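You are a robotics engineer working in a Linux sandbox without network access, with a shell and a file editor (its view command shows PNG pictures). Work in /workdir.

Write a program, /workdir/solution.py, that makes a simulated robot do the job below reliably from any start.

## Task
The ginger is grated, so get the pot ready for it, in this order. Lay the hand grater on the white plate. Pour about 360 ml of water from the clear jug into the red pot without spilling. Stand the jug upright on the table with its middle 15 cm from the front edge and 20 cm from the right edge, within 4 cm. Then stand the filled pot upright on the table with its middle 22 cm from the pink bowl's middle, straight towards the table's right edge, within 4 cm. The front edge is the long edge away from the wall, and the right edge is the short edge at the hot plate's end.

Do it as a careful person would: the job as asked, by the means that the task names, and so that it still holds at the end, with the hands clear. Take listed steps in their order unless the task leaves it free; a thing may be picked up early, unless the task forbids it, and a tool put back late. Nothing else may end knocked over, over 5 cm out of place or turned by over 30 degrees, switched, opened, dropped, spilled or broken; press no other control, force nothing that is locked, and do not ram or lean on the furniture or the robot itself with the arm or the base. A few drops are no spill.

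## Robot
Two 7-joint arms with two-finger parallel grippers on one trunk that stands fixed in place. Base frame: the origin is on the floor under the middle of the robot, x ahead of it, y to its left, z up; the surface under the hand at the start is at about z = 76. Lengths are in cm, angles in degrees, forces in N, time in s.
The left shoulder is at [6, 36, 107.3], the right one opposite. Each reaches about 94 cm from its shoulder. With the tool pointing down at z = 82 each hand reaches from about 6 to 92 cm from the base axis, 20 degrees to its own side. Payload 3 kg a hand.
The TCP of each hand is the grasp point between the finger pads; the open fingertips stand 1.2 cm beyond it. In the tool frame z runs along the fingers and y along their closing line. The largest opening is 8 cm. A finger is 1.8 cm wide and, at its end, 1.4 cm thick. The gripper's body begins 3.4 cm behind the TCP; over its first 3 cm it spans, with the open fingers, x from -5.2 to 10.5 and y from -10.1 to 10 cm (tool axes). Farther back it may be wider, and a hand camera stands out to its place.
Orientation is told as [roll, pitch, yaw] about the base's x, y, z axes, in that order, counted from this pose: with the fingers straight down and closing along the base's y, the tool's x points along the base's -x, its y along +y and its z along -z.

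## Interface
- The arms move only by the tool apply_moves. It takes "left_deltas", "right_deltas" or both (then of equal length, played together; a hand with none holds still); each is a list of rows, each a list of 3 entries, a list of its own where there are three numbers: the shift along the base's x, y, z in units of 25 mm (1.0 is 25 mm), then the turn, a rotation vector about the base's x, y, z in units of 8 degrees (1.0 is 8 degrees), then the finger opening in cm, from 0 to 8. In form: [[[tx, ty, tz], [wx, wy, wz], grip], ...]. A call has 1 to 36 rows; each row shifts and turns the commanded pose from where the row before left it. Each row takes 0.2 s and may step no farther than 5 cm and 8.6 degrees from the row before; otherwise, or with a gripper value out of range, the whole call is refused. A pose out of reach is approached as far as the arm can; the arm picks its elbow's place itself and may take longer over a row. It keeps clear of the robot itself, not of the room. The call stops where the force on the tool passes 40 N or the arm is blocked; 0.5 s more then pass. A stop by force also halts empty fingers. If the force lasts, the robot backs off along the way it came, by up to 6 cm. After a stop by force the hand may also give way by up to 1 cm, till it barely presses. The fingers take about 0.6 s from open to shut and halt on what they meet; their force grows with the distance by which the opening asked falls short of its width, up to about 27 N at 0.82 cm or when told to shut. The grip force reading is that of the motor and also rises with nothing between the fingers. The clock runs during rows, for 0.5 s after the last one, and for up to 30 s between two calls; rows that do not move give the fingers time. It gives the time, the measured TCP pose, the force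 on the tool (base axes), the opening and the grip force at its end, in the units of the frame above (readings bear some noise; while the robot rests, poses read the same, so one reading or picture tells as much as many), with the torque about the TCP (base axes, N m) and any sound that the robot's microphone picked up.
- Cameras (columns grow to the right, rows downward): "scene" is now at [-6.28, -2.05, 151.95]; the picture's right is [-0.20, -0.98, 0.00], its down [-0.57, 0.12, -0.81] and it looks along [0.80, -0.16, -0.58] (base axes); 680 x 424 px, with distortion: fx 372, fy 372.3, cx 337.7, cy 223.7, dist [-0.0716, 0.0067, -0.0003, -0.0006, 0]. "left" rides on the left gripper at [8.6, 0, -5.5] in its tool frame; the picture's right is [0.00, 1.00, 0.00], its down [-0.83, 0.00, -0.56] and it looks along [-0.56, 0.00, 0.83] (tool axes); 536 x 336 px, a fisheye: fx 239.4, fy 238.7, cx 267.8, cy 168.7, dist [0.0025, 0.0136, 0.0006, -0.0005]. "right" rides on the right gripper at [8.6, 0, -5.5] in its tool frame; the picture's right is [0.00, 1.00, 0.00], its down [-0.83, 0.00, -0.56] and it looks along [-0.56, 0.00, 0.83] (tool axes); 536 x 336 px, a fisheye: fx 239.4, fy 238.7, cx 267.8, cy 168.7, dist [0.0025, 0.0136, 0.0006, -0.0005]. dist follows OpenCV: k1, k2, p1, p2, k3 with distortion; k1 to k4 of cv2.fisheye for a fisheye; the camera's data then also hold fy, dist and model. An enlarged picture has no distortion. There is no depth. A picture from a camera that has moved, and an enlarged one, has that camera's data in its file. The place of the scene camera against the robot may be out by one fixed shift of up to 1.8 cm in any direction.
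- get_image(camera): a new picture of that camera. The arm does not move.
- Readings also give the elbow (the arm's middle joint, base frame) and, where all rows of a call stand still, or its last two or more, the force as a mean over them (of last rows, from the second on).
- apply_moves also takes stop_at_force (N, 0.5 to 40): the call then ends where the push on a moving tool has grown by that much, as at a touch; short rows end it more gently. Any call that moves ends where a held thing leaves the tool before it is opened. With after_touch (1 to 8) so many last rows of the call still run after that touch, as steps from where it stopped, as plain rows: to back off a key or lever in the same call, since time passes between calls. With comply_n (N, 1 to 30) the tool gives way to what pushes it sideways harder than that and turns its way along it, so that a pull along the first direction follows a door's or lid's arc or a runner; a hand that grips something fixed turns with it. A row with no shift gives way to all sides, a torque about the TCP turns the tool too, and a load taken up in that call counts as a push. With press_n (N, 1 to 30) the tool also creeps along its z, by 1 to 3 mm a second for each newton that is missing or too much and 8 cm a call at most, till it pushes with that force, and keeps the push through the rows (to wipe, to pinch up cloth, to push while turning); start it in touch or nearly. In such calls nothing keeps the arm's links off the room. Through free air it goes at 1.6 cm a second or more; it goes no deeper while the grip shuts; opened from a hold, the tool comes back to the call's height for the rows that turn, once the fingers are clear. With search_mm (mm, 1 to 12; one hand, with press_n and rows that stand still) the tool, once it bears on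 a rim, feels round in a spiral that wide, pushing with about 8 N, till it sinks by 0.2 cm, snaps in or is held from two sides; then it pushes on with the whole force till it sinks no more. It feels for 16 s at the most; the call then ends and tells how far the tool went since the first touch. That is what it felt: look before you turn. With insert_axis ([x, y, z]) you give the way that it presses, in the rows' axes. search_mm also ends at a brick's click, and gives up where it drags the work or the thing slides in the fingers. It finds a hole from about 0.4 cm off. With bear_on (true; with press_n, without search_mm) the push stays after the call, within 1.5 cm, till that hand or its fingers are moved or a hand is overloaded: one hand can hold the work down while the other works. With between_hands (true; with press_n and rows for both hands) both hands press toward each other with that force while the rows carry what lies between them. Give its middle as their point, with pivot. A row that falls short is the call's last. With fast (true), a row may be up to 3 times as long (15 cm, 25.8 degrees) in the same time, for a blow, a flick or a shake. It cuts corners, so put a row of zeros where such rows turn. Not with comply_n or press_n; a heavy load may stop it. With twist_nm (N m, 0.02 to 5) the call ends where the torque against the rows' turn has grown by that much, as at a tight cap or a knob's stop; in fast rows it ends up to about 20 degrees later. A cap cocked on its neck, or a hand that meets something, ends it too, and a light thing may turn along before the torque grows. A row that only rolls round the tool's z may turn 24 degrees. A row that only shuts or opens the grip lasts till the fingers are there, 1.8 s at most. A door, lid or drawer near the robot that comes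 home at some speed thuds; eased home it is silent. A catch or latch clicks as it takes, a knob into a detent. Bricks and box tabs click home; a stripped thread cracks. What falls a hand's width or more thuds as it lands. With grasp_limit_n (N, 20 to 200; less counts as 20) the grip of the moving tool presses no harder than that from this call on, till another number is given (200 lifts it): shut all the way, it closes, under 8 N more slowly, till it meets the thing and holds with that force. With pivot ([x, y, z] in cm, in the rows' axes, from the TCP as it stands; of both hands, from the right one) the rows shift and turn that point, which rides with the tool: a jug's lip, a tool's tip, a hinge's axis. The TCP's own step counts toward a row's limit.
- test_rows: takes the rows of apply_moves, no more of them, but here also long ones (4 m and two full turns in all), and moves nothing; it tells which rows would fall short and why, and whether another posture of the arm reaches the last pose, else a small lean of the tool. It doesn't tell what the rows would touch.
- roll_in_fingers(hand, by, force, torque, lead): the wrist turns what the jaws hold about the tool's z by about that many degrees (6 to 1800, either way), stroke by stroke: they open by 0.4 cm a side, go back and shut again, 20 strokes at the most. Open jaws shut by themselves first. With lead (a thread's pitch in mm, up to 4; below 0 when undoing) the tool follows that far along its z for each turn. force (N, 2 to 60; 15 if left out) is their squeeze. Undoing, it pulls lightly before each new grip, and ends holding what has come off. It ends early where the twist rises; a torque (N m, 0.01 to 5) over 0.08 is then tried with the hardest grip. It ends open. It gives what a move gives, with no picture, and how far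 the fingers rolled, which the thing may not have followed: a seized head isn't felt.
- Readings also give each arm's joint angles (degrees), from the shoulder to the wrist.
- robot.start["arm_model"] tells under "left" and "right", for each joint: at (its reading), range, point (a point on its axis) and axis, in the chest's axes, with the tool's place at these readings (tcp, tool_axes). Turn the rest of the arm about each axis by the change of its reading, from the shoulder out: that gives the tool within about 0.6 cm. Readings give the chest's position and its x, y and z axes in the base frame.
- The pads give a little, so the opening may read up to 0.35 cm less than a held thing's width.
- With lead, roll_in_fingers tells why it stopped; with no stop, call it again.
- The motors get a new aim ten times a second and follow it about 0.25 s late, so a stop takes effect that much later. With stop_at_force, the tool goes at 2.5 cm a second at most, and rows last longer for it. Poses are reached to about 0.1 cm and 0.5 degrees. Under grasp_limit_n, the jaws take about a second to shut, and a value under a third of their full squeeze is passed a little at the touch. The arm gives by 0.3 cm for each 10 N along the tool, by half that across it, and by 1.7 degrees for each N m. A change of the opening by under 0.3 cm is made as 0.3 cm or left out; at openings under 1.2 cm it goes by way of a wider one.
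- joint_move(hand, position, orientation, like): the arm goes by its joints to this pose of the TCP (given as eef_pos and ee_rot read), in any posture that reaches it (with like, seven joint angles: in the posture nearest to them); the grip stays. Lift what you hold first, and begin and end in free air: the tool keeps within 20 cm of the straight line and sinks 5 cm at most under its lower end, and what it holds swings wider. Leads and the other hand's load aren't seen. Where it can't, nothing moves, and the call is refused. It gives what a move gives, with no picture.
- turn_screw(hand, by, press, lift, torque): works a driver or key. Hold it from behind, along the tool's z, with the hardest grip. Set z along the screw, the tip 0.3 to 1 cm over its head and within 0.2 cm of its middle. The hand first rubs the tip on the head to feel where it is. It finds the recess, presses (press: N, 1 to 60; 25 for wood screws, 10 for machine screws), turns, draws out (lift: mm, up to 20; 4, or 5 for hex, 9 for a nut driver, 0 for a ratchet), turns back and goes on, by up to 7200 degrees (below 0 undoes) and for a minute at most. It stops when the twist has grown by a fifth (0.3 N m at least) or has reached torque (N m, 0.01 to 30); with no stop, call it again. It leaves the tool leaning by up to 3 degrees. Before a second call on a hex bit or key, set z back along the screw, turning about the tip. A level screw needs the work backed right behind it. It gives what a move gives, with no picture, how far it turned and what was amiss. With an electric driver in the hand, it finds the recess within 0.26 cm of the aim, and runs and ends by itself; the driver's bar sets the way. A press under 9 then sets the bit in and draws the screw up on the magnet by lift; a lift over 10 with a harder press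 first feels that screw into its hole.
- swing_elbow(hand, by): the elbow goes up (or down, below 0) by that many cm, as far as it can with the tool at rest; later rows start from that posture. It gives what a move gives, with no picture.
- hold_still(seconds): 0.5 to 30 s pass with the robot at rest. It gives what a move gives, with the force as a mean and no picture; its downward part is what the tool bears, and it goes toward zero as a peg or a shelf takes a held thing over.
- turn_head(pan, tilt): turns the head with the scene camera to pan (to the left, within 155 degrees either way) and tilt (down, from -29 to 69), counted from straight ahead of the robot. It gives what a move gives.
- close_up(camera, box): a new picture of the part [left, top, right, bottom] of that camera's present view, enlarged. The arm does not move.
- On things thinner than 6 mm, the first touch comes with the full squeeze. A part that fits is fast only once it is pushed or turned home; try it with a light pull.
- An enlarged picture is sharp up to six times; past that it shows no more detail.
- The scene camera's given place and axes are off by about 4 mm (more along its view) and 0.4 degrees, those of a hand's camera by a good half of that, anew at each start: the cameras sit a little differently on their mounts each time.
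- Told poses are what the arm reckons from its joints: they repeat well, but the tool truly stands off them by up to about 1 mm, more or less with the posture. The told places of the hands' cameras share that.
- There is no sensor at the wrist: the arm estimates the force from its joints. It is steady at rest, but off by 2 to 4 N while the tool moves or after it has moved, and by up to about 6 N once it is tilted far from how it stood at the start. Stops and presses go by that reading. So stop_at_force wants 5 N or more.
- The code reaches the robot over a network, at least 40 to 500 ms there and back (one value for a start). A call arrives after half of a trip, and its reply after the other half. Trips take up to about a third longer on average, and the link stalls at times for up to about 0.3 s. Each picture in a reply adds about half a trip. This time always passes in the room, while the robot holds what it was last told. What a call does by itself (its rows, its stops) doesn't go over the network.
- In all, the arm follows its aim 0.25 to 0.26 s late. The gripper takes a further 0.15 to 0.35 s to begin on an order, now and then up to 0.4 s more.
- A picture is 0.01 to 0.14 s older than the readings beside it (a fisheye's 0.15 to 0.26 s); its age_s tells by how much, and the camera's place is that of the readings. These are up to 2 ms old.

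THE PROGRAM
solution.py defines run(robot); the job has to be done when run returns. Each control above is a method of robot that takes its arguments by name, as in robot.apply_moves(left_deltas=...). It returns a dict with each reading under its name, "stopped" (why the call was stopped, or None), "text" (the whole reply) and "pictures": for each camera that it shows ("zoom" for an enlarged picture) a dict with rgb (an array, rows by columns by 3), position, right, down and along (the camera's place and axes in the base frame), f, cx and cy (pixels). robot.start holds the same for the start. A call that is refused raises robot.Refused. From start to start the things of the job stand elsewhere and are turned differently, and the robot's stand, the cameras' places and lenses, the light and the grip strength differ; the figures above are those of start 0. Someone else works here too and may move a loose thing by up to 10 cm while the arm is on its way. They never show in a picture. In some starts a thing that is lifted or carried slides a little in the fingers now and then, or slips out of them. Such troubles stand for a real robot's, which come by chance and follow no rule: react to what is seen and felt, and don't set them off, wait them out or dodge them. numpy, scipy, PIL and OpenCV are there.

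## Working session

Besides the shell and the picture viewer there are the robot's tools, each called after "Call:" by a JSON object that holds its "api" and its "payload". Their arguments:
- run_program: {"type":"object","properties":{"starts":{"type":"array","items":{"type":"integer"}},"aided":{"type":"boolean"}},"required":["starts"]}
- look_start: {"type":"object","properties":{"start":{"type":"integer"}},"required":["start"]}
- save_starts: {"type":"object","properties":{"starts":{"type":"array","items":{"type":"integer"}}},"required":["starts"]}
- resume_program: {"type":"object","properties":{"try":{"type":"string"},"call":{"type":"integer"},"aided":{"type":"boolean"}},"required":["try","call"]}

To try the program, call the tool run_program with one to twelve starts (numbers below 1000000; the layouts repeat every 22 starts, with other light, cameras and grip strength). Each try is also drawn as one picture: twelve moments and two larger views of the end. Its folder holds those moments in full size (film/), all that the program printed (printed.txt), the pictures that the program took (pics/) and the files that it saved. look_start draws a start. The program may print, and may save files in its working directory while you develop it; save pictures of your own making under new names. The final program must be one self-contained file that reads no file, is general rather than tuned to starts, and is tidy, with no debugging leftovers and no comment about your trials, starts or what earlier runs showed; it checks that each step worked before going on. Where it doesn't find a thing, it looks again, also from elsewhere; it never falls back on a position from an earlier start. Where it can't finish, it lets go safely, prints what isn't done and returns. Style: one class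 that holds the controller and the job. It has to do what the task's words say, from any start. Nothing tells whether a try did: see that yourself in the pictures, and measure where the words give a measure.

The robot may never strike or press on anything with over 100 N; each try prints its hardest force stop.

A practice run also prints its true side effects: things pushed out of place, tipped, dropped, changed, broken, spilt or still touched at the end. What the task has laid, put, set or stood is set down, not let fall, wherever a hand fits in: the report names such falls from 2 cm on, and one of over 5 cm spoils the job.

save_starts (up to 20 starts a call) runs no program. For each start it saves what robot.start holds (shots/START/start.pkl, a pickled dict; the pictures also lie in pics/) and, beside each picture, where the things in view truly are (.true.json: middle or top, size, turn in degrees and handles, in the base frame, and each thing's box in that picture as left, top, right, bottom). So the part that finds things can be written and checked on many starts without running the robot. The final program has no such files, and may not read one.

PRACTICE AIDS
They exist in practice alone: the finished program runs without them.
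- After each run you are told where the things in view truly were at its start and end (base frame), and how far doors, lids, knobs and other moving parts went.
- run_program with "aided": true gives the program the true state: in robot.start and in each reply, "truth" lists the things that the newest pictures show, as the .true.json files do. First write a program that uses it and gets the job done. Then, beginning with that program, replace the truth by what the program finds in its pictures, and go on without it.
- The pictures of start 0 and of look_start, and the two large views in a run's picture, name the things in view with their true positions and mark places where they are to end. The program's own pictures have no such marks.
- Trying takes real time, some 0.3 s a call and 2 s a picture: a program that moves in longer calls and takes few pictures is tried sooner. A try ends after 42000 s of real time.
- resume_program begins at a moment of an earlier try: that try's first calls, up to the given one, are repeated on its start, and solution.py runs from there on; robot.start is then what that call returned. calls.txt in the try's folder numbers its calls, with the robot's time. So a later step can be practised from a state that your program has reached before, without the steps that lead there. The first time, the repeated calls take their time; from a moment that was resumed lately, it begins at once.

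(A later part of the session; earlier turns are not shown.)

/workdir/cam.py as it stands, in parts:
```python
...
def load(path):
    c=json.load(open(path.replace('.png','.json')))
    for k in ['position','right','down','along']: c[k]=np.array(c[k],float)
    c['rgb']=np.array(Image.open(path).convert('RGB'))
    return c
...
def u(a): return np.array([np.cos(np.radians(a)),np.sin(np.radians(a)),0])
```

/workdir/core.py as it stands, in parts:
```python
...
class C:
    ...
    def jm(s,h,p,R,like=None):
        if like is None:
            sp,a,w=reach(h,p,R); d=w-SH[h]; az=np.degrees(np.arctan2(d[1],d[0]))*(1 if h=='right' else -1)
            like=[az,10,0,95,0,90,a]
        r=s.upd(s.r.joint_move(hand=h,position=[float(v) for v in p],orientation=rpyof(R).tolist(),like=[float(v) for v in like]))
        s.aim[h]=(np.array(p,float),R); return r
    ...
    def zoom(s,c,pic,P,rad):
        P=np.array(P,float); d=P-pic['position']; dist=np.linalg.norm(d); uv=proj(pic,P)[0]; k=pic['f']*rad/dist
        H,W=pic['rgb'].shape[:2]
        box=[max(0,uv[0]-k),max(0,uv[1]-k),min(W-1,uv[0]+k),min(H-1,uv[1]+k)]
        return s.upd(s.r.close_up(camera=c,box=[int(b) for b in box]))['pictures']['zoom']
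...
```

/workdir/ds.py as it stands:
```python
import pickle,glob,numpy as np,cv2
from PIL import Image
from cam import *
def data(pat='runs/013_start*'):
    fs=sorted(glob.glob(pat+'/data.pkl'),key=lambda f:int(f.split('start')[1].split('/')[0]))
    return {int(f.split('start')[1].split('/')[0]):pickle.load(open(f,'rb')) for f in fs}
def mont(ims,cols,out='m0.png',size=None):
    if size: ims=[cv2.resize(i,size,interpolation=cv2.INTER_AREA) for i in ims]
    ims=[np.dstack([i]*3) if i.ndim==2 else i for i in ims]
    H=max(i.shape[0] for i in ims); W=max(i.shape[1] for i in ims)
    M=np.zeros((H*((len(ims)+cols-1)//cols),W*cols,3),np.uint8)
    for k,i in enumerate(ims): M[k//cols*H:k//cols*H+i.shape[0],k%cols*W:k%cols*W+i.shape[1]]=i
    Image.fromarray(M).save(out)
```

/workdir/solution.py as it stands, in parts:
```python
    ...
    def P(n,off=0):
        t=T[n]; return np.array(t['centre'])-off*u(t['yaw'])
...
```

View /workdir/m0.png

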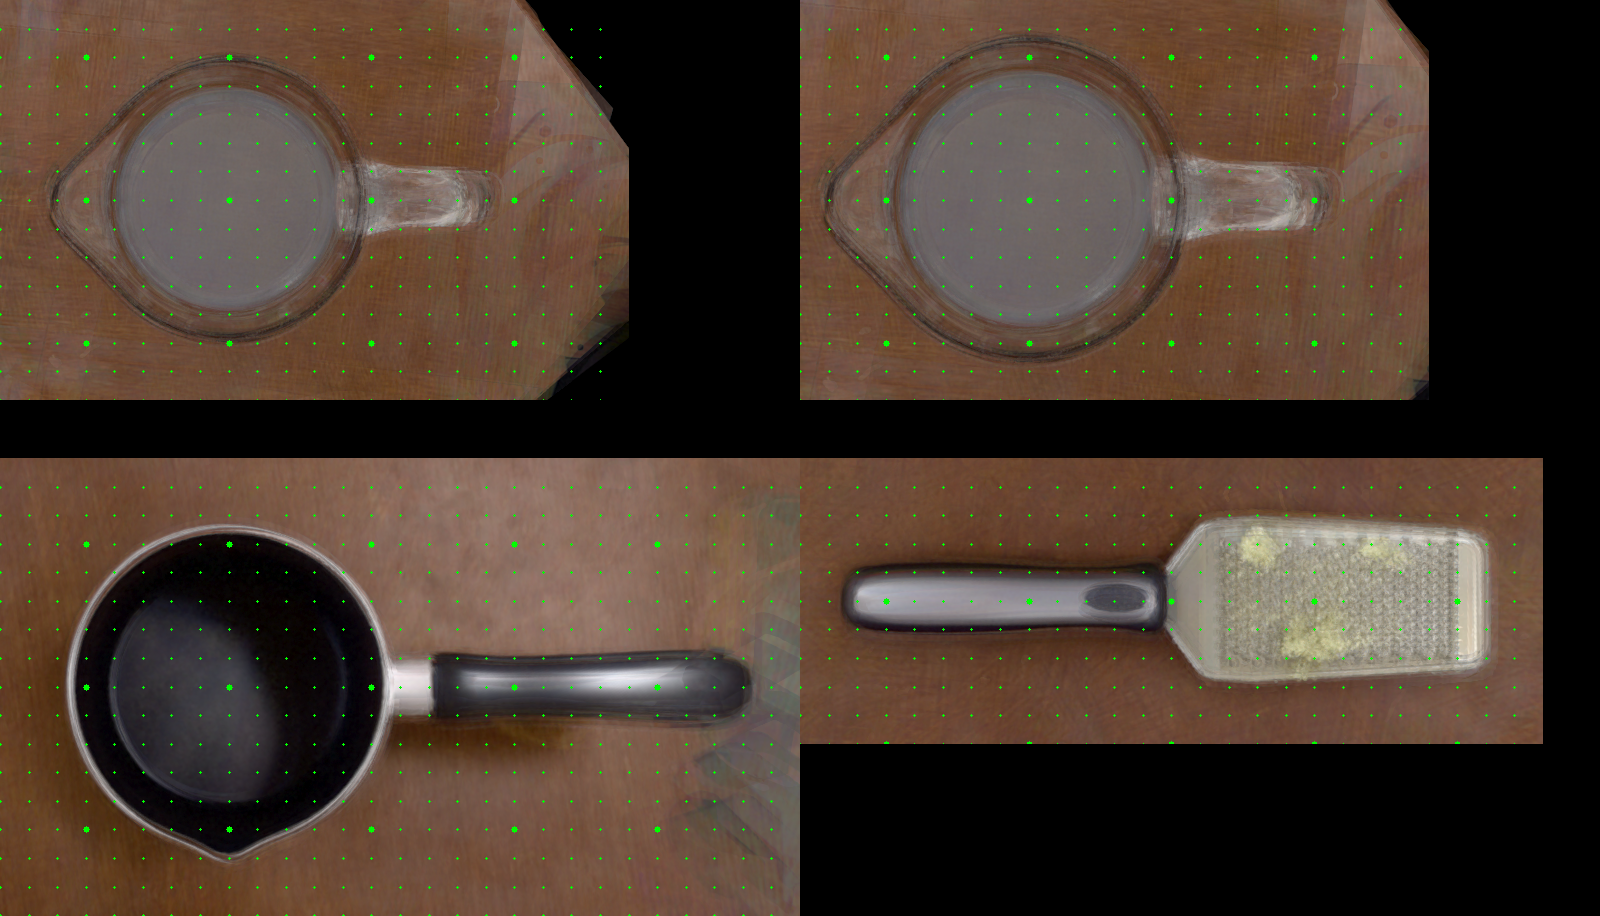

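```bash
cd /workdir; cat > see.py <<'EOF'
import cv2
import numpy as np

TABLE = 76.0
UP = np.array([0.0, 0.0, 1.0])


def ring(radius, spout=0.0, spout_at=180.0, spout_width=20.0):
    """Closed outline of a rim, anticlockwise, with a spout that stands out from it."""
    angles = np.linspace(spout_at - 180, spout_at + 180, 73)
    radii = radius + spout * np.exp(-((angles - spout_at) / spout_width) ** 2)
    return radii[:, None] * np.c_[np.cos(np.radians(angles)), np.sin(np.radians(angles))]


def mirrored(half):
    """An outline that is symmetric about x, from its half at negative y."""
    return np.array(half + [(x, -y) for x, y in reversed(half)], float)


# What each thing looks like from above: (height, cue, outline, offsets from the outline with their weights).
EDGE = ((-0.8, 0.4), (-0.3, 0.6), (0.3, -0.6), (0.8, -0.4))
LINE = ((-0.7, -0.5), (0.0, 1.0), (0.7, -0.5))
BLOB = ((-4.0, 0.5), (-2.0, 0.5), (2.5, -0.7))
CLOSE_LOOKS = {
    "corner": [(0.0, "wood", np.array([(35.0, 0), (0, 0), (0, 40)])[::-1], EDGE)],
    "hot plate": [(0.7, "black", np.array([(14.0, 0), (0, 0), (0, -30)]), EDGE)],
    "plate": [(1.8, "white", ring(9.0), EDGE)],
    "bowl": [(6.1, "pink", ring(6.4), EDGE)],
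    "grater": [(1.0, "metal", mirrored([(-11.3, 0), (-11, -1.1), (-0.2, -1.1), (1.2, -2.9), (11, -2.3), (11.3, 0)]), EDGE)],
    "pot": [(10.5, "bright line", ring(5.55, 0.45, -90, 11), LINE),
            (9.5, "grey", mirrored([(7.5, -1.2), (18, -1.3), (18.7, 0)]), EDGE)],
    "jug": [(20.8, "dark line", ring(4.85, 1.35, 180, 22), LINE),
            (17.5, "grey", mirrored([(6.2, -1.15), (9.8, -1.0), (10.2, 0)]), EDGE)],
}
WIDE = ((-2.5, 0.5), (-0.8, 0.5), (0.8, -0.5), (2.5, -0.5))
FAR_LOOKS = dict(CLOSE_LOOKS, **{
    "corner": [(0.0, "wood", np.array([(0.0, 80), (0, 0), (50, 0)]), WIDE)],
    "hot plate": [(0.7, "black", np.array([(25.0, 0), (0, 0), (0, -46), (25, -46)]), WIDE)],
    "bowl": [(3.5, "pink", ring(6.4), BLOB)],
    "pot": [(2.5, "red", ring(6.2), BLOB)],
    "jug": [(3.5, "glass", ring(6.0), BLOB)],
})


def ramp(value, low, high):
    return np.clip((value - low) / (high - low), 0, 1)


def project(picture, points):
    """Pixel places of base-frame points; those behind the camera fall outside the picture."""
    x, y, z = (np.dot(points - picture["position"], picture[axis]) for axis in ("right", "down", "along"))
    off = np.hypot(x, y) + 1e-9
    angle = np.minimum(np.arctan2(off, z), 1.45)
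    if picture.get("model") == "fisheye":
        radius = angle * np.polyval(list(picture["dist"])[::-1] + [1], angle ** 2)
    else:
        k1, k2 = picture.get("dist", (0, 0))[:2]
        radius = np.tan(angle)
        radius = radius * np.polyval([k2, k1, 1], np.minimum(radius ** 2, 2))
    return np.stack([picture["cx"] + picture["f"] * radius * x / off,
                     picture["cy"] + picture.get("fy", picture["f"]) * radius * y / off], -1).astype(np.float32)


def cue(picture, kind, pixels_per_cm):
    """How well each pixel fits a colour or a kind of line, from 0 to 1."""
    red, green, blue = cv2.split(cv2.GaussianBlur(picture["rgb"].astype(np.float32), (0, 0), 0.6) + 4)
    light = (red + green + blue) / 3
    size = 2 * max(1, round(0.35 * pixels_per_cm)) + 1
    patch = np.ones((size, size), np.uint8)
    grey = ramp(np.log(green / red), -0.5, -0.12)
    white = grey * ramp(cv2.morphologyEx(light, cv2.MORPH_OPEN, patch), 110, 160)
    return {
        "grey": lambda: grey,
        "wood": lambda: 1 - grey,
        "white": lambda: white,
        "black": lambda: grey * (1 - ramp(light, 70, 110)),
        "metal": lambda: grey * (1 - white),
        "glass": lambda: grey * (1 - white) * ramp(light, 30, 55),
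        "pink": lambda: ramp(np.log(np.minimum(red, blue) / green), 0.4, 0.9),
        "red": lambda: ramp(np.log(red / np.maximum(green, blue)), 0.9, 1.4),
        "dark line": lambda: ramp(cv2.morphologyEx(np.log(light), cv2.MORPH_BLACKHAT, patch), 0.05, 0.6),
        "bright line": lambda: ramp(cv2.morphologyEx(np.log(light), cv2.MORPH_TOPHAT, patch), 0.1, 1.2),
    }[kind]()


def probes(outline, offsets, spacing):
    """Points along an outline, shifted outward by each offset, and their weights."""
    lengths = np.r_[0, np.cumsum(np.linalg.norm(np.diff(outline, axis=0), axis=1))]
    along = np.linspace(0, lengths[-1], int(lengths[-1] / spacing) + 2)
    line = np.c_[np.interp(along, lengths, outline[:, 0]), np.interp(along, lengths, outline[:, 1])]
    steps = np.diff(line, axis=0)
    outward = steps[:, ::-1] * [1, -1] / np.linalg.norm(steps, axis=1, keepdims=True)
    points = np.concatenate([line[:-1] + steps / 2 + outward * offset for offset, _ in offsets])
    return points, np.repeat([weight / len(steps) for _, weight in offsets], len(steps))


def match(picture, look, centre, span, cell, yaws, base=0.0, count=1):
    """The best places (score, [x, y, yaw]) of a look within span of centre, best first."""
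    steps = round(span / cell)
    side = 2 * steps + 1
    scores = np.zeros((len(yaws), side, side), np.float32)
    for height, kind, outline, offsets in look:
        middle = np.r_[centre[:2], TABLE + base + height]
        pixels_per_cm = picture["f"] / np.linalg.norm(middle - picture["position"])
        points, weights = probes(outline, offsets, max(0.5, cell))
        margin = int(np.linalg.norm(points, axis=1).max() / cell) + 2
        ticks = np.arange(-steps - margin, steps + margin + 1) * cell
        pixels = project(picture, middle + np.stack(np.meshgrid(ticks, ticks, [0], indexing="ij"), -1)[:, :, 0])
        smooth = cv2.GaussianBlur(cue(picture, kind, pixels_per_cm), (0, 0), max(0.12, cell / 2) * pixels_per_cm)
        field = cv2.remap(smooth, pixels, None, cv2.INTER_LINEAR)
        for score, yaw in zip(scores, np.radians(yaws)):
            turned = points @ np.array([[np.cos(yaw), np.sin(yaw)], [-np.sin(yaw), np.cos(yaw)]])
            for (i, j), weight in zip(np.rint(turned / cell).astype(int) + margin, weights / len(look)):
                score += field[i:i + side, j:j + side] * np.float32(weight)
    found = []
    for _ in range(count):
        k, i, j = np.unravel_index(scores.argmax(), scores.shape)
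        found.append((float(scores[k, i, j]), np.array([centre[0] + (i - steps) * cell, centre[1] + (j - steps) * cell, yaws[k]])))
        near = round(12 / cell)
        scores[:, max(i - near, 0):i + near, max(j - near, 0):j + near] = -9
    return found
EOF
cat > ev.py <<'EOF'
from ds import *
import see,time,sys
D=data(sys.argv[1] if len(sys.argv)>1 else 'runs/013_start*')
N={'plate':'side plate','bowl':'pink plastic bowl','grater':'hand grater','pot':'red milk pot','jug':'water jug'}
def tp(d,n):
    t=d['truth']['dark wooden table']['top']
    if n=='corner': return np.array([t[0]-42.5,t[1]-75,0])
    if n=='hot plate': return np.array([t[0]-42.5+50.5,t[1]-75+47.5,0])
    t=d['truth'][N[n]]; P=np.array(t['centre'])-{'jug':2.45,'pot':6.25}.get(n,0)*u(t['yaw']); P[2]=t['yaw'] if n not in('plate','bowl') else 0; return P
wrap=lambda a:(a+180)%360-180
def err(p,t): e=p-t; e[2]=wrap(e[2]); return e
def yaws(n): return np.arange(0,360,6.) if n in('pot','jug','grater') else np.arange(-6,7,2.) if n=='corner' else np.zeros(1)
if __name__=='__main__':
  np.set_printoptions(precision=2,suppress=True,linewidth=200)
  for n in ['corner','hot plate','plate','bowl','grater','pot','jug']:
    t0=time.time(); E=[];S=[]
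    for s,d in D.items():
        f=see.match(d['scene'],see.FAR_LOOKS[n],[65,0],65,0.7,yaws(n) if n=='grater' else np.zeros(1),count=2)
        E.append(err(f[0][1],tp(d,n))[:2]); S.append((f[0][0],f[1][0]))
    print('FAR',n,'%.1fs'%((time.time()-t0)/len(D)),'ex',np.array(E)[:,0].round(0),'ey',np.array(E)[:,1].round(0),'\n   s',np.array(S)[:,0],'2nd',np.array(S)[:,1])
    if n=='hot plate': continue
    for k in (n,n+'_z'):
      if k not in d: continue
      t0=time.time(); E=[];S=[]
      for s,d in D.items():
        t=tp(d,n); f=see.match(d[n],see.CLOSE_LOOKS[n],t+[4,-3,0],14,0.25,yaws(n),count=2); p=f[0][1]
        g=see.match(d[k],see.CLOSE_LOOKS[n],p,0.8,0.07,p[2]+(np.arange(-6,6.1,.5) if len(yaws(n))>1 else np.zeros(1)))[0]
        E.append(err(g[1],t)); S.append((f[0][0],f[1][0],g[0]))
      E=np.array(E);S=np.array(S); print('  ',k,'%.1fs'%((time.time()-t0)/len(D)),'mean',E.mean(0),'sd',E.std(0),'max',abs(E).max(0),'score min',S.min(0),'max',S.max(0))
EOF
python ev.py
```

```text
FAR corner 0.1s ex [-2. -1.  0. -0. -3. -1. -1. -1. -2. -1. -0. -2.] ey [-1. -1.  1.  0. -0.  0. -0.  0.  0.  0. -0.  1.] 
   s [0.71 0.74 0.47 0.71 0.7  0.62 0.71 0.7  0.73 0.73 0.71 0.68] 2nd [0.57 0.5  0.33 0.51 0.56 0.47 0.46 0.62 0.59 0.57 0.49 0.45]
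   corner 0.7s mean [0.19 0.07 0.58] sd [0.19 0.23 0.19] max [0.57 0.61 1.  ] score min [0.57 0.28 0.62] max [0.67 0.37 0.77]
FAR hot plate 0.0s ex [-85. -73. -63. -77. -92.  11. -77. -81. -78. -85. -80. -74.] ey [42. 47. 30. 46. 28. -4. 29. 27. 44. 30. 32. 34.] 
   s [0.6  0.47 0.52 0.6  0.6  0.43 0.59 0.59 0.58 0.58 0.51 0.57] 2nd [0.57 0.44 0.49 0.53 0.46 0.43 0.54 0.54 0.57 0.48 0.48 0.52]
FAR plate 0.0s ex [1. 1. 1. 1. 1. 0. 1. 1. 0. 1. 2. 0.] ey [-1.  1.  1.  1. -1.  1.  1.  1.  1.  1.  1.  1.] 
   s [0.6  0.6  0.72 0.53 0.62 0.68 0.63 0.58 0.61 0.61 0.52 0.64] 2nd [0.28 0.24 0.27 0.25 0.27 0.26 0.29 0.28 0.31 0.27 0.22 0.23]
   plate 0.1s mean [-0.02 -0.01  0.  ] sd [0.17 0.17 0.  ] max [0.32 0.36 0.  ] score min [0.85 0.01 0.9 ] max [0.93 0.11 0.97]
   plate_z 0.1s mean [0.06 0.02 0.  ] sd [0.2  0.15 0.  ] max [0.46 0.29 0.  ] score min [0.85 0.01 0.93] max [0.93 0.11 0.99]
FAR bowl 0.1s ex [6. 7. 8. 9. 5. 6. 6. 7. 6. 8. 8. 7.] ey [0. 2. 4. 3. 1. 3. 3. 4. 3. 3. 4. 3.] 
   s [0.82 0.86 0.82 0.84 0.82 0.84 0.82 0.81 0.82 0.84 0.82 0.82] 2nd [0.28 0.29 0.19 0.34 0.19 0.23 0.19 0.3  0.23 0.28 0.22 0.24]
   bowl 0.1s mean [-0.01  0.1   0.  ] sd [0.15 0.23 0.  ] max [0.32 0.68 0.  ] score min [0.8  0.   0.83] max [0.9  0.02 0.94]
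   bowl_z 0.1s mean [-0.02 -0.04  0.  ] sd [0.15 0.16 0.  ] max [0.25 0.32 0.  ] score min [0.8  0.   0.64] max [0.9  0.02 0.95]
FAR grater 0.5s ex [  1.   1.   2. -57.  -1.   0.   2.   2.   1.   2.   3.   1.] ey [ -1.   1.   1. -67.  -0.   1.   0.   1.   1.   1.   1.   2.] 
   s [0.54 0.28 0.48 0.43 0.43 0.44 0.48 0.51 0.57 0.41 0.34 0.41] 2nd [0.4  0.26 0.36 0.38 0.34 0.39 0.32 0.39 0.42 0.3  0.29 0.28]
   grater 0.5s mean [ 0.02 -0.07 -0.46] sd [0.21 0.3  0.88] max [0.43 0.47 2.  ] score min [0.55 0.23 0.59] max [0.78 0.32 0.86]
   grater_z 0.5s mean [-0.08 -0.16 -0.17] sd [0.21 0.36 0.59] max [0.39 0.99 1.  ] score min [0.55 0.23 0.59] max [0.78 0.32 0.89]
FAR pot 0.0s ex [ 3.  0.  2.  3. -1.  1. -1.  1.  0.  2.  1. -2.] ey [ 0.  0.  5.  1. -1.  1.  0.  3.  2.  0.  1.  1.] 
   s [0.63 0.92 0.55 0.45 0.93 0.58 0.93 0.73 0.53 0.44 0.9  0.92] 2nd [0.31 0.45 0.46 0.43 0.31 0.44 0.44 0.42 0.47 0.41 0.43 0.44]
   pot 0.5s mean [0.01 0.04 0.12] sd [0.18 0.12 0.84] max [0.32 0.25 1.5 ] score min [0.44 0.19 0.54] max [0.58 0.27 0.7 ]
   pot_z 0.5s mean [-0.04 -0.04  0.08] sd [0.17 0.13 0.49] max [0.32 0.21 1.  ] score min [0.44 0.19 0.47] max [0.58 0.27 0.6 ]
FAR jug 0.0s ex [ 1.  2.  1.  2.  1. 22.  1.  2.  1.  1. 19.  1.] ey [ -1.  -0.   1.   1.  -0. -36.   0.   1.   0.   0. -34.  -0.] 
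   s [0.83 0.83 0.91 0.86 0.85 0.8  0.88 0.83 0.86 0.89 0.82 0.86] 2nd [0.8  0.82 0.84 0.85 0.77 0.72 0.77 0.75 0.76 0.77 0.78 0.83]
   jug 0.3s mean [ 4.12  0.47 -2.88] sd [ 7.1   1.18 43.98] max [ 17.89   3.   120.  ] score min [0.29 0.27 0.31] max [0.53 0.4  0.57]
   jug_z 0.4s mean [ 4.08  0.37 -2.83] sd [ 7.2   0.96 46.4 ] max [ 18.45   2.48 126.  ] score min [0.29 0.27 0.02] max [0.53 0.4  0.58]
```

```bash
cd /workdir; python - <<'EOF'
from ev import *
np.set_printoptions(precision=2,suppress=True,linewidth=200)
ims=[]
for s in (0,5,7):
    c=D[s]['jug']; 
    for k in ('dark line','glass'): ims.append((255*see.cue(c,k,8)).astype(np.uint8)[20:320,110:430])
    ims.append(c['rgb'][20:320,110:430])
    c=D[s]['scene']; ims.append((255*see.cue(c,'glass',3.4)).astype(np.uint8)[50:350,200:520])
mont(ims,4)
for s,d in D.items():
    t=tp(d,'jug'); r=[]
    for L in see.CLOSE_LOOKS['jug']:
        g=see.match(d['jug'],[L],t,0.8,0.07,t[2]+np.arange(-8,8.1,.5))[0]; r.append((round(g[0],2),err(g[1],t)))
    f=see.match(d['scene'],see.CLOSE_LOOKS['bowl'],[65,0],65,0.7,[0])[0]
    print(s,r,err(f[1],tp(d,'bowl')))
EOF
```

```text
0 [(0.32, array([-0.14,  0.35, -7.  ])), (0.65, array([ 0.07,  0.14, -1.5 ]))] [-3.6 -2.3  0. ]
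1 [(0.25, array([-0.07, -0.07,  2.5 ])), (0.73, array([-0.14,  0.35,  3.5 ]))] [2.8 1.  0. ]
2 [(0.43, array([-0.07,  0.07, -1.  ])), (0.6, array([-0.77, -0.35, -5.  ]))] [-0.9 -0.5  0. ]
3 [(0.38, array([ 0.  , -0.14,  0.5 ])), (0.79, array([0.14, 0.28, 0.5 ]))] [-1.7  0.3  0. ]
4 [(0.44, array([0.21, 0.  , 2.  ])), (0.52, array([ 0.35, -0.56, -3.5 ]))] [-3.5 -2.9  0. ]
5 [(0.39, array([-0.14, -0.07,  1.  ])), (0.45, array([ 0.7 , -0.14, -0.5 ]))] [-2.7  0.2  0. ]
6 [(0.42, array([ 0.14, -0.28, -1.  ])), (0.6, array([-0.42, -0.56, -3.5 ]))] [-1.4 -0.9  0. ]
7 [(0.29, array([0.35, 0.  , 2.5 ])), (0.3, array([ 0.77, -0.63, -4.5 ]))] [-2.4  0.2  0. ]
8 [(0.37, array([0.07, 0.21, 0.  ])), (0.62, array([ 0.63, -0.14, -4.5 ]))] [-3.1  0.3  0. ]
9 [(0.26, array([0.35, 0.42, 4.5 ])), (0.59, array([-0.14,  0.42,  2.5 ]))] [-2.3 -0.3  0. ]
10 [(0.38, array([0.14, 0.28, 3.  ])), (0.66, array([ 0.28, -0.14, -2.5 ]))] [ 0.  -0.4  0. ]
11 [(0.43, array([ 0.  ,  0.14, -2.  ])), (0.54, array([-0.77, -0.77,  4.5 ]))] [-3.   0.1  0. ]
```

View /workdir/m0.png

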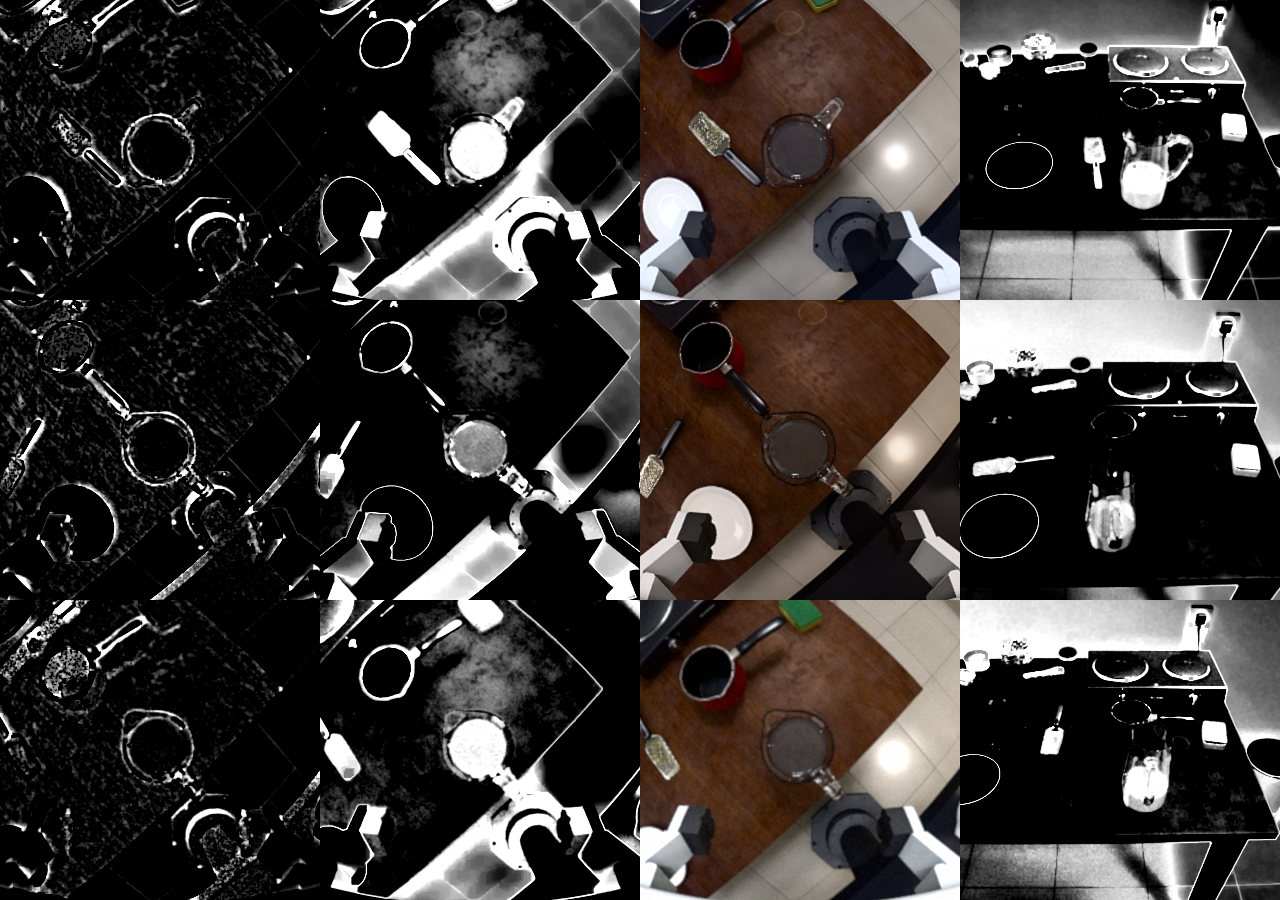

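```bash
cd /workdir; python - <<'EOF'
s=open('see.py').read()
s=s.replace('''    grey = ramp(np.log(green / red), -0.5, -0.12)
''','''    tint = np.log(green / red)
    grey = ramp(tint, -0.5, -0.12) * (1 - ramp(tint, 0.3, 0.6))
''')
s=s.replace('''        "dark line": lambda: ramp(cv2.morphologyEx(np.log(light), cv2.MORPH_BLACKHAT, patch), 0.05, 0.6),''','''        "glint": lambda: ramp(cv2.morphologyEx(np.log(light), cv2.MORPH_TOPHAT, patch), 0.08, 0.45),
        "dark line": lambda: ramp(cv2.morphologyEx(np.log(light), cv2.MORPH_BLACKHAT, patch), 0.05, 0.4),''')
s=s.replace('''    "jug": [(20.8, "dark line", ring(4.85, 1.35, 180, 22), LINE),
            (17.5, "grey", mirrored([(6.2, -1.15), (9.8, -1.0), (10.2, 0)]), EDGE)],''','''    "jug": [(20.8, "dark line", ring(4.85, 1.35, 180, 21), LINE),
            (6.0, "grey", ring(5.6), ((-4.0, 0.2), (-2.5, 0.2), (-1.0, 0.3), (1.0, -0.4), (3.0, -0.3))),
            (17.5, "grey", JUG_HANDLE, ((-0.8, 0.2), (-0.3, 0.3), (0.3, -0.3), (0.8, -0.2))),
            (17.5, "glint", JUG_HANDLE, EDGE)],''')
s=s.replace('CLOSE_LOOKS = {','JUG_HANDLE = mirrored([(6.2, -1.15), (9.8, -1.0), (10.2, 0)])\nCLOSE_LOOKS = {')
s=s.replace('(3.5, "pink", ring(6.4), BLOB)','(5.0, "pink", ring(6.4), WIDE)')
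open('see.py','w').write(s)
s=open('ev.py').read()
s=s.replace("f=see.match(d['scene'],see.FAR_LOOKS[n],[65,0],65,0.7,","k=tp(d,'corner')\n        f=see.match(d['scene'],see.FAR_LOOKS[n],*(([35,-50],35) if n=='corner' else (k+[48,48,0],46)),0.7,")
s=s.replace("for n in ['corner','hot plate','plate','bowl','grater','pot','jug']:","for n in (sys.argv[2].split(',') if len(sys.argv)>2 else ['corner','hot plate','plate','bowl','grater','pot','jug']):")
open('ev.py','w').write(s)
EOF
python ev.py 'runs/013_start*' 'hot plate,bowl,grater,jug'
```

```text
FAR hot plate 0.1s ex [11. 12. 10. 15. 10. 11. 12. 13. 11. 12. 13.  9.] ey [-6. -1. -4. -5. -4. -4. -5.  1. -4. -4. -6. -4.] 
   s [0.4  0.45 0.49 0.42 0.41 0.45 0.42 0.39 0.41 0.42 0.43 0.43] 2nd [0.37 0.22 0.26 0.19 0.23 0.23 0.19 0.25 0.22 0.25 0.21 0.25]
FAR bowl 0.0s ex [ 4.  4.  0.  6. -2.  4.  4.  5.  3.  5. -4.  4.] ey [-0.  2.  0.  2. -2.  2.  1.  2.  2.  3. -6.  2.] 
   s [0.59 0.64 0.5  0.59 0.55 0.61 0.6  0.59 0.6  0.61 0.1  0.56] 2nd [0.18 0.26 0.01 0.13 0.02 0.13 0.11 0.14 0.11 0.13 0.02 0.12]
   bowl 0.1s mean [-0.01  0.1   0.  ] sd [0.15 0.23 0.  ] max [0.32 0.68 0.  ] score min [0.8  0.   0.83] max [0.9  0.02 0.94]
   bowl_z 0.1s mean [-0.02 -0.04  0.  ] sd [0.15 0.16 0.  ] max [0.25 0.32 0.  ] score min [0.8  0.   0.64] max [0.9  0.02 0.95]
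FAR grater 0.4s ex [ 1.  1.  2.  1. -1.  1.  2.  2.  1.  1.  3.  1.] ey [-1.  1.  1.  2. -0.  1.  0.  1.  1.  1.  1.  2.] 
   s [0.56 0.29 0.48 0.4  0.46 0.46 0.51 0.53 0.59 0.44 0.36 0.43] 2nd [0.27 0.23 0.28 0.28 0.29 0.24 0.3  0.32 0.28 0.3  0.22 0.3 ]
   grater 0.5s mean [ 0.02 -0.07 -0.46] sd [0.21 0.3  0.88] max [0.43 0.47 2.  ] score min [0.55 0.23 0.59] max [0.78 0.32 0.86]
   grater_z 0.5s mean [-0.08 -0.16 -0.17] sd [0.21 0.36 0.59] max [0.39 0.99 1.  ] score min [0.55 0.23 0.59] max [0.78 0.32 0.89]
FAR jug 0.0s ex [2. 2. 2. 2. 1. 2. 1. 2. 1. 1. 3. 1.] ey [-1. -0.  1.  1.  0. -0.  0.  1.  0.  0.  1. -1.] 
   s [0.83 0.84 0.91 0.86 0.85 0.73 0.88 0.84 0.87 0.9  0.78 0.86] 2nd [0.75 0.72 0.72 0.74 0.75 0.68 0.7  0.72 0.72 0.78 0.76 0.76]
   jug 0.9s mean [ 0.16  0.16 14.21] sd [ 0.31  0.27 46.53] max [  1.08   0.76 168.5 ] score min [0.29 0.13 0.3 ] max [0.37 0.25 0.41]
   jug_z 0.9s mean [ 0.04  0.1  14.25] sd [ 0.25  0.23 47.12] max [  0.73   0.55 170.5 ] score min [0.29 0.13 0.27] max [0.37 0.25 0.43]
```

```bash
cd /workdir; python - <<'EOF'
from ev import *
np.set_printoptions(precision=2,suppress=True,linewidth=200)
ims=[]
for s,d in D.items():
    t=tp(d,'jug'); r=[]
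    for k in ('jug','jug_z'):
      for L in see.CLOSE_LOOKS['jug']:
        r.append([see.match(d[k],[L],t,0.4,0.1,t[2]+dy+np.arange(-4,4.1,2))[0][0] for dy in (0,180)])
    g=see.match(d['jug_z'],see.CLOSE_LOOKS['jug'],t,1.5,0.15,np.arange(0,360,2.))[0]
    print(s,' '.join('%.2f/%.2f'%tuple(x) for x in r),err(g[1],t))
for s in (7,9,1):
    c=D[s]['jug_z']; ppc=c['f']/32
    for k in ('dark line','glint','grey'): ims.append((255*see.cue(c,k,ppc)).astype(np.uint8))
mont(ims,3,size=(330,330))
EOF
```

```text
0 0.40/0.29 0.53/0.53 0.32/0.01 0.38/0.05 0.35/0.30 0.47/0.47 0.25/0.04 0.61/0.16 [-0.15  0.3  -1.  ]
1 0.34/0.20 0.58/0.58 0.36/0.03 0.39/0.06 0.38/0.24 0.53/0.53 0.38/0.07 0.45/0.09 [-0.15 -0.3  -1.  ]
2 0.51/0.29 0.46/0.47 0.29/0.01 0.33/0.01 0.39/0.22 0.48/0.48 0.32/0.01 0.27/0.05 [ 0.   -0.15  2.  ]
3 0.43/0.29 0.49/0.49 0.39/0.06 0.27/0.04 0.36/0.18 0.48/0.48 0.40/0.05 0.32/0.09 [ 0.   -0.15  1.  ]
4 0.55/0.29 0.40/0.40 0.26/0.03 0.23/0.01 0.52/0.28 0.40/0.40 0.28/0.02 0.61/0.06 [0.   0.15 1.  ]
5 0.45/0.29 0.45/0.45 0.21/0.27 0.46/0.31 0.33/0.21 0.50/0.50 0.23/0.28 0.50/0.31 [-0.15  0.    1.  ]
6 0.47/0.29 0.39/0.38 0.29/0.04 0.41/0.04 0.37/0.19 0.42/0.42 0.31/0.06 0.30/0.06 [-0.15 -0.45  0.  ]
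7 0.40/0.22 0.49/0.49 0.13/0.02 0.39/0.01 0.38/0.23 0.41/0.41 0.17/0.03 0.62/0.07 [0.15 0.   0.  ]
8 0.48/0.32 0.49/0.49 0.31/0.05 0.34/0.02 0.39/0.25 0.41/0.40 0.25/0.05 0.53/0.06 [ 0.  0. -1.]
9 0.32/0.16 0.47/0.47 0.29/0.02 0.32/0.03 0.32/0.18 0.48/0.48 0.23/0.05 0.49/0.06 [ 0.3   0.15 -1.  ]
10 0.50/0.33 0.45/0.45 0.33/0.02 0.29/0.01 0.38/0.21 0.51/0.51 0.34/0.03 0.54/0.03 [0.   0.45 2.  ]
11 0.51/0.33 0.39/0.39 0.24/0.02 0.30/0.03 0.34/0.22 0.42/0.42 0.28/0.02 0.38/0.14 [0.   0.15 0.  ]
```

View /workdir/m0.png

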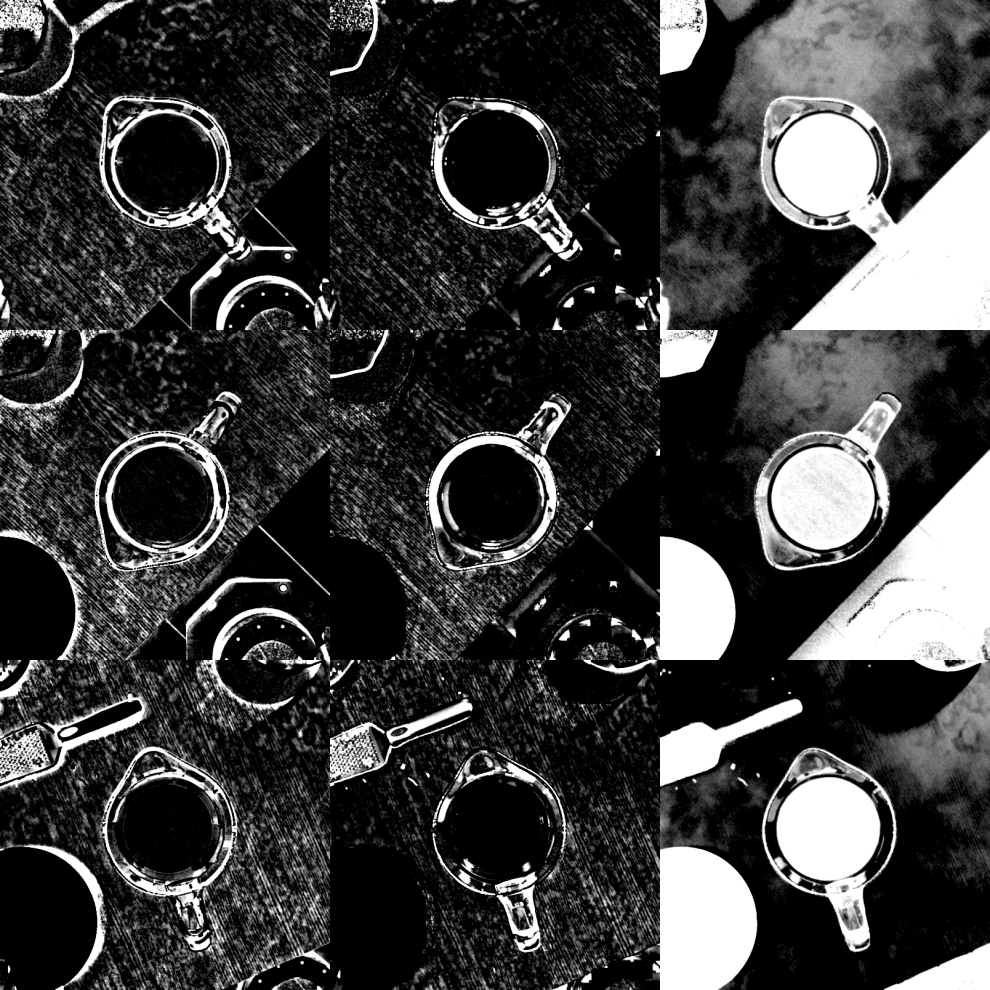

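```bash
cd /workdir; ls runs/009_start4/pics | grep zoom.png | tr '\n' ' '; python - <<'EOF'
from ds import *
fs=sorted(glob.glob('runs/009_start4/pics/*zoom.png'))
ims=[load(f)['rgb'] for f in fs[2:]]
print([i.shape for i in ims])
mont([(255*(i/255.)**.7).astype(np.uint8) for i in ims[-6:]],3,size=(480,480))
EOF
```

```text
028_zoom.png 033_zoom.png 039_zoom.png 044_zoom.png 049_zoom.png 054_zoom.png 059_zoom.png 064_zoom.png 070_zoom.png [(536, 536, 3), (536, 536, 3), (536, 536, 3), (536, 536, 3), (536, 536, 3), (536, 536, 3), (536, 536, 3)]
```

View /workdir/m0.png

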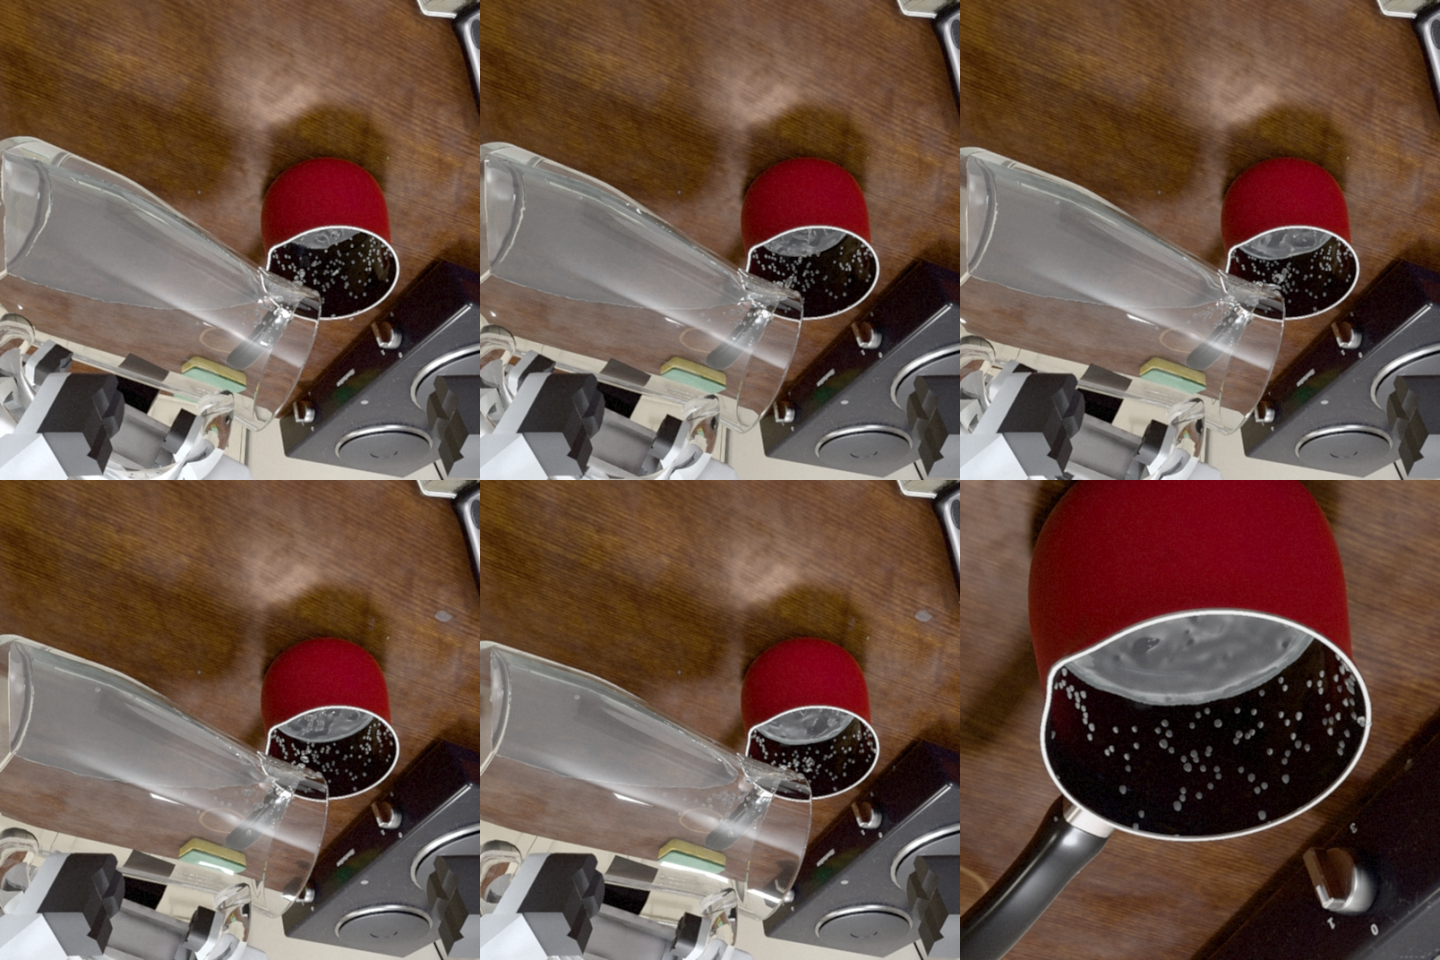

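Call:
{"api": "run_program", "payload": {"starts": [0,4], "aided": true}}

```text
start 0: the program crashed; ended at 7 s after 4 calls; force stops 0; side effects: none; picture: runs/014_start0/film.png
truly, at the start (base frame, cm): hand grater middle [67.7, 1.7, 76.9], turned 5.0 degrees; side plate middle [66.0, 22.9, 76.9], turned -16.0 degrees; water jug middle [56.8, -12.9, 86.5], turned -83.0 degrees; red milk pot middle [85.0, -17.5, 81.3], turned -92.0 degrees; dark wooden table top [90.5, 25.0, 76.0], turned -90.0 degrees
truly, at the end (base frame, cm): hand grater middle [67.7, 1.7, 76.9], turned 5.0 degrees; side plate middle [66.0, 22.9, 76.9], turned -16.0 degrees; water jug middle [56.8, -12.9, 86.5], turned -83.0 degrees; red milk pot middle [85.0, -17.5, 81.3], turned -92.0 degrees; dark wooden table top [90.5, 25.0, 76.0], turned -90.0 degrees
Traceback (most recent call last):
  File "/workdir/devjob.py", line 48, in run
    try: d.run()
         ~~~~~^^
  File "/workdir/job.py", line 807, in run
    step()
    ~~~~^^
  File "/workdir/job.py", line 737, in look_around
    self.find(name, overview)
    ~~~~~~~~~^^^^^^^^^^^^^^^^
  File "/workdir/job.py", line 511, in find
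    if not any(self.inspect(name, guess) for guess in guesses):
           ~~~^^^^^^^^^^^^^^^^^^^^^^^^^^^^^^^^^^^^^^^^^^^^^^^^
  File "/workdir/job.py", line 511, in <genexpr>
    if not any(self.inspect(name, guess) for guess in guesses):
               ~~~~~~~~~~~~^^^^^^^^^^^^^
  File "/workdir/job.py", line 489, in inspect
    return self.look_down(hand, point, 48 if name == "corner" else 40, aside) and self.measure(hand, name, guess)
           ~~~~~~~~~~~~~~^^^^^^^^^^^^^^^^^^^^^^^^^^^^^^^^^^^^^^^^^^^^^^^^^^^^
  File "/workdir/job.py", line 465, in look_down
    return any(self.aim_camera(hand, point + height * UP + back * inward, point) for back in range(aside, 36, 2))
  File "/workdir/job.py", line 465, in <genexpr>
    return any(self.aim_camera(hand, point + height * UP + back * inward, point) for back in range(aside, 36, 2))
               ~~~~~~~~~~~~~~~^^^^^^^^^^^^^^^^^^^^^^^^^^^^^^^^^^^^^^^^^^^^^^^^^^
  File "/workdir/job.py", line 458, in aim_camera
    if self.reaches(hand, [pose], spare=3) and self.arm_clear(hand, [pose], None) and self.jump(hand, pose):
                                               ~~~~~~~~~~~~~~^^^^^^^^^^^^^^^^^^^^
  File "/workdir/job.py", line 417, in arm_clear
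    return gap(body, self.obstacles(held)) > 1.0 and (body[:, 2] - body[:, 4]).min() > TABLE + 0.8
                     ~~~~~~~~~~~~~~^^^^^^
  File "/workdir/job.py", line 412, in obstacles
    return np.concatenate([placed(BODIES[name], standing(place, self.base(name, place)))
           ~~~~~~~~~~~~~~^^^^^^^^^^^^^^^^^^^^^^^^^^^^^^^^^^^^^^^^^^^^^^^^^^^^^^^^^^^^^^^
ValueError: need at least one array to concatenate

start 4: the program crashed; ended at 5 s after 4 calls; force stops 0; side effects: none; picture: runs/014_start4/film.png
truly, at the start (base frame, cm): hand grater middle [83.4, 17.8, 76.9], turned 147.0 degrees; side plate middle [59.3, 21.1, 76.9], turned 91.0 degrees; water jug middle [59.9, -22.0, 86.5], turned -171.0 degrees; red milk pot middle [81.6, -8.6, 81.3], turned -98.0 degrees; dark wooden table top [90.5, 25.0, 76.0], turned -90.0 degrees
truly, at the end (base frame, cm): hand grater middle [83.4, 17.8, 76.9], turned 147.0 degrees; side plate middle [59.3, 21.1, 76.9], turned 91.0 degrees; water jug middle [59.9, -22.0, 86.5], turned -171.0 degrees; red milk pot middle [81.6, -8.6, 81.3], turned -98.0 degrees; dark wooden table top [90.5, 25.0, 76.0], turned -90.0 degrees
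Traceback (most recent call last):
  File "/workdir/devjob.py", line 48, in run
    try: d.run()
         ~~~~~^^
  File "/workdir/job.py", line 807, in run
    step()
    ~~~~^^
  File "/workdir/job.py", line 737, in look_around
    self.find(name, overview)
    ~~~~~~~~~^^^^^^^^^^^^^^^^
  File "/workdir/job.py", line 511, in find
    if not any(self.inspect(name, guess) for guess in guesses):
           ~~~^^^^^^^^^^^^^^^^^^^^^^^^^^^^^^^^^^^^^^^^^^^^^^^^
  File "/workdir/job.py", line 511, in <genexpr>
    if not any(self.inspect(name, guess) for guess in guesses):
               ~~~~~~~~~~~~^^^^^^^^^^^^^
  File "/workdir/job.py", line 489, in inspect
    return self.look_down(hand, point, 48 if name == "corner" else 40, aside) and self.measure(hand, name, guess)
           ~~~~~~~~~~~~~~^^^^^^^^^^^^^^^^^^^^^^^^^^^^^^^^^^^^^^^^^^^^^^^^^^^^
  File "/workdir/job.py", line 465, in look_down
    return any(self.aim_camera(hand, point + height * UP + back * inward, point) for back in range(aside, 36, 2))
  File "/workdir/job.py", line 465, in <genexpr>
    return any(self.aim_camera(hand, point + height * UP + back * inward, point) for back in range(aside, 36, 2))
               ~~~~~~~~~~~~~~~^^^^^^^^^^^^^^^^^^^^^^^^^^^^^^^^^^^^^^^^^^^^^^^^^^
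  File "/workdir/job.py", line 458, in aim_camera
    if self.reaches(hand, [pose], spare=3) and self.arm_clear(hand, [pose], None) and self.jump(hand, pose):
                                               ~~~~~~~~~~~~~~^^^^^^^^^^^^^^^^^^^^
  File "/workdir/job.py", line 417, in arm_clear
    return gap(body, self.obstacles(held)) > 1.0 and (body[:, 2] - body[:, 4]).min() > TABLE + 0.8
                     ~~~~~~~~~~~~~~^^^^^^
  File "/workdir/job.py", line 412, in obstacles
    return np.concatenate([placed(BODIES[name], standing(place, self.base(name, place)))
           ~~~~~~~~~~~~~~^^^^^^^^^^^^^^^^^^^^^^^^^^^^^^^^^^^^^^^^^^^^^^^^^^^^^^^^^^^^^^^
ValueError: need at least one array to concatenate
```

```bash
cd /workdir; python - <<'EOF'
s=open('job.py').read()
s=s.replace("return np.maximum(beside, above).min()","return np.maximum(beside, above).min(initial=np.inf)")
s=s.replace('''        return np.concatenate([placed(BODIES[name], standing(place, self.base(name, place)))
                               for name, place in self.places.items() if name in BODIES and name not in but])''','''        return np.reshape([cylinder for name, place in self.places.items() if name in BODIES and name not in but
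                           for cylinder in placed(BODIES[name], standing(place, self.base(name, place)))], (-1, 5))''')
open('job.py','w').write(s)
EOF
```

```text
(no output)
```

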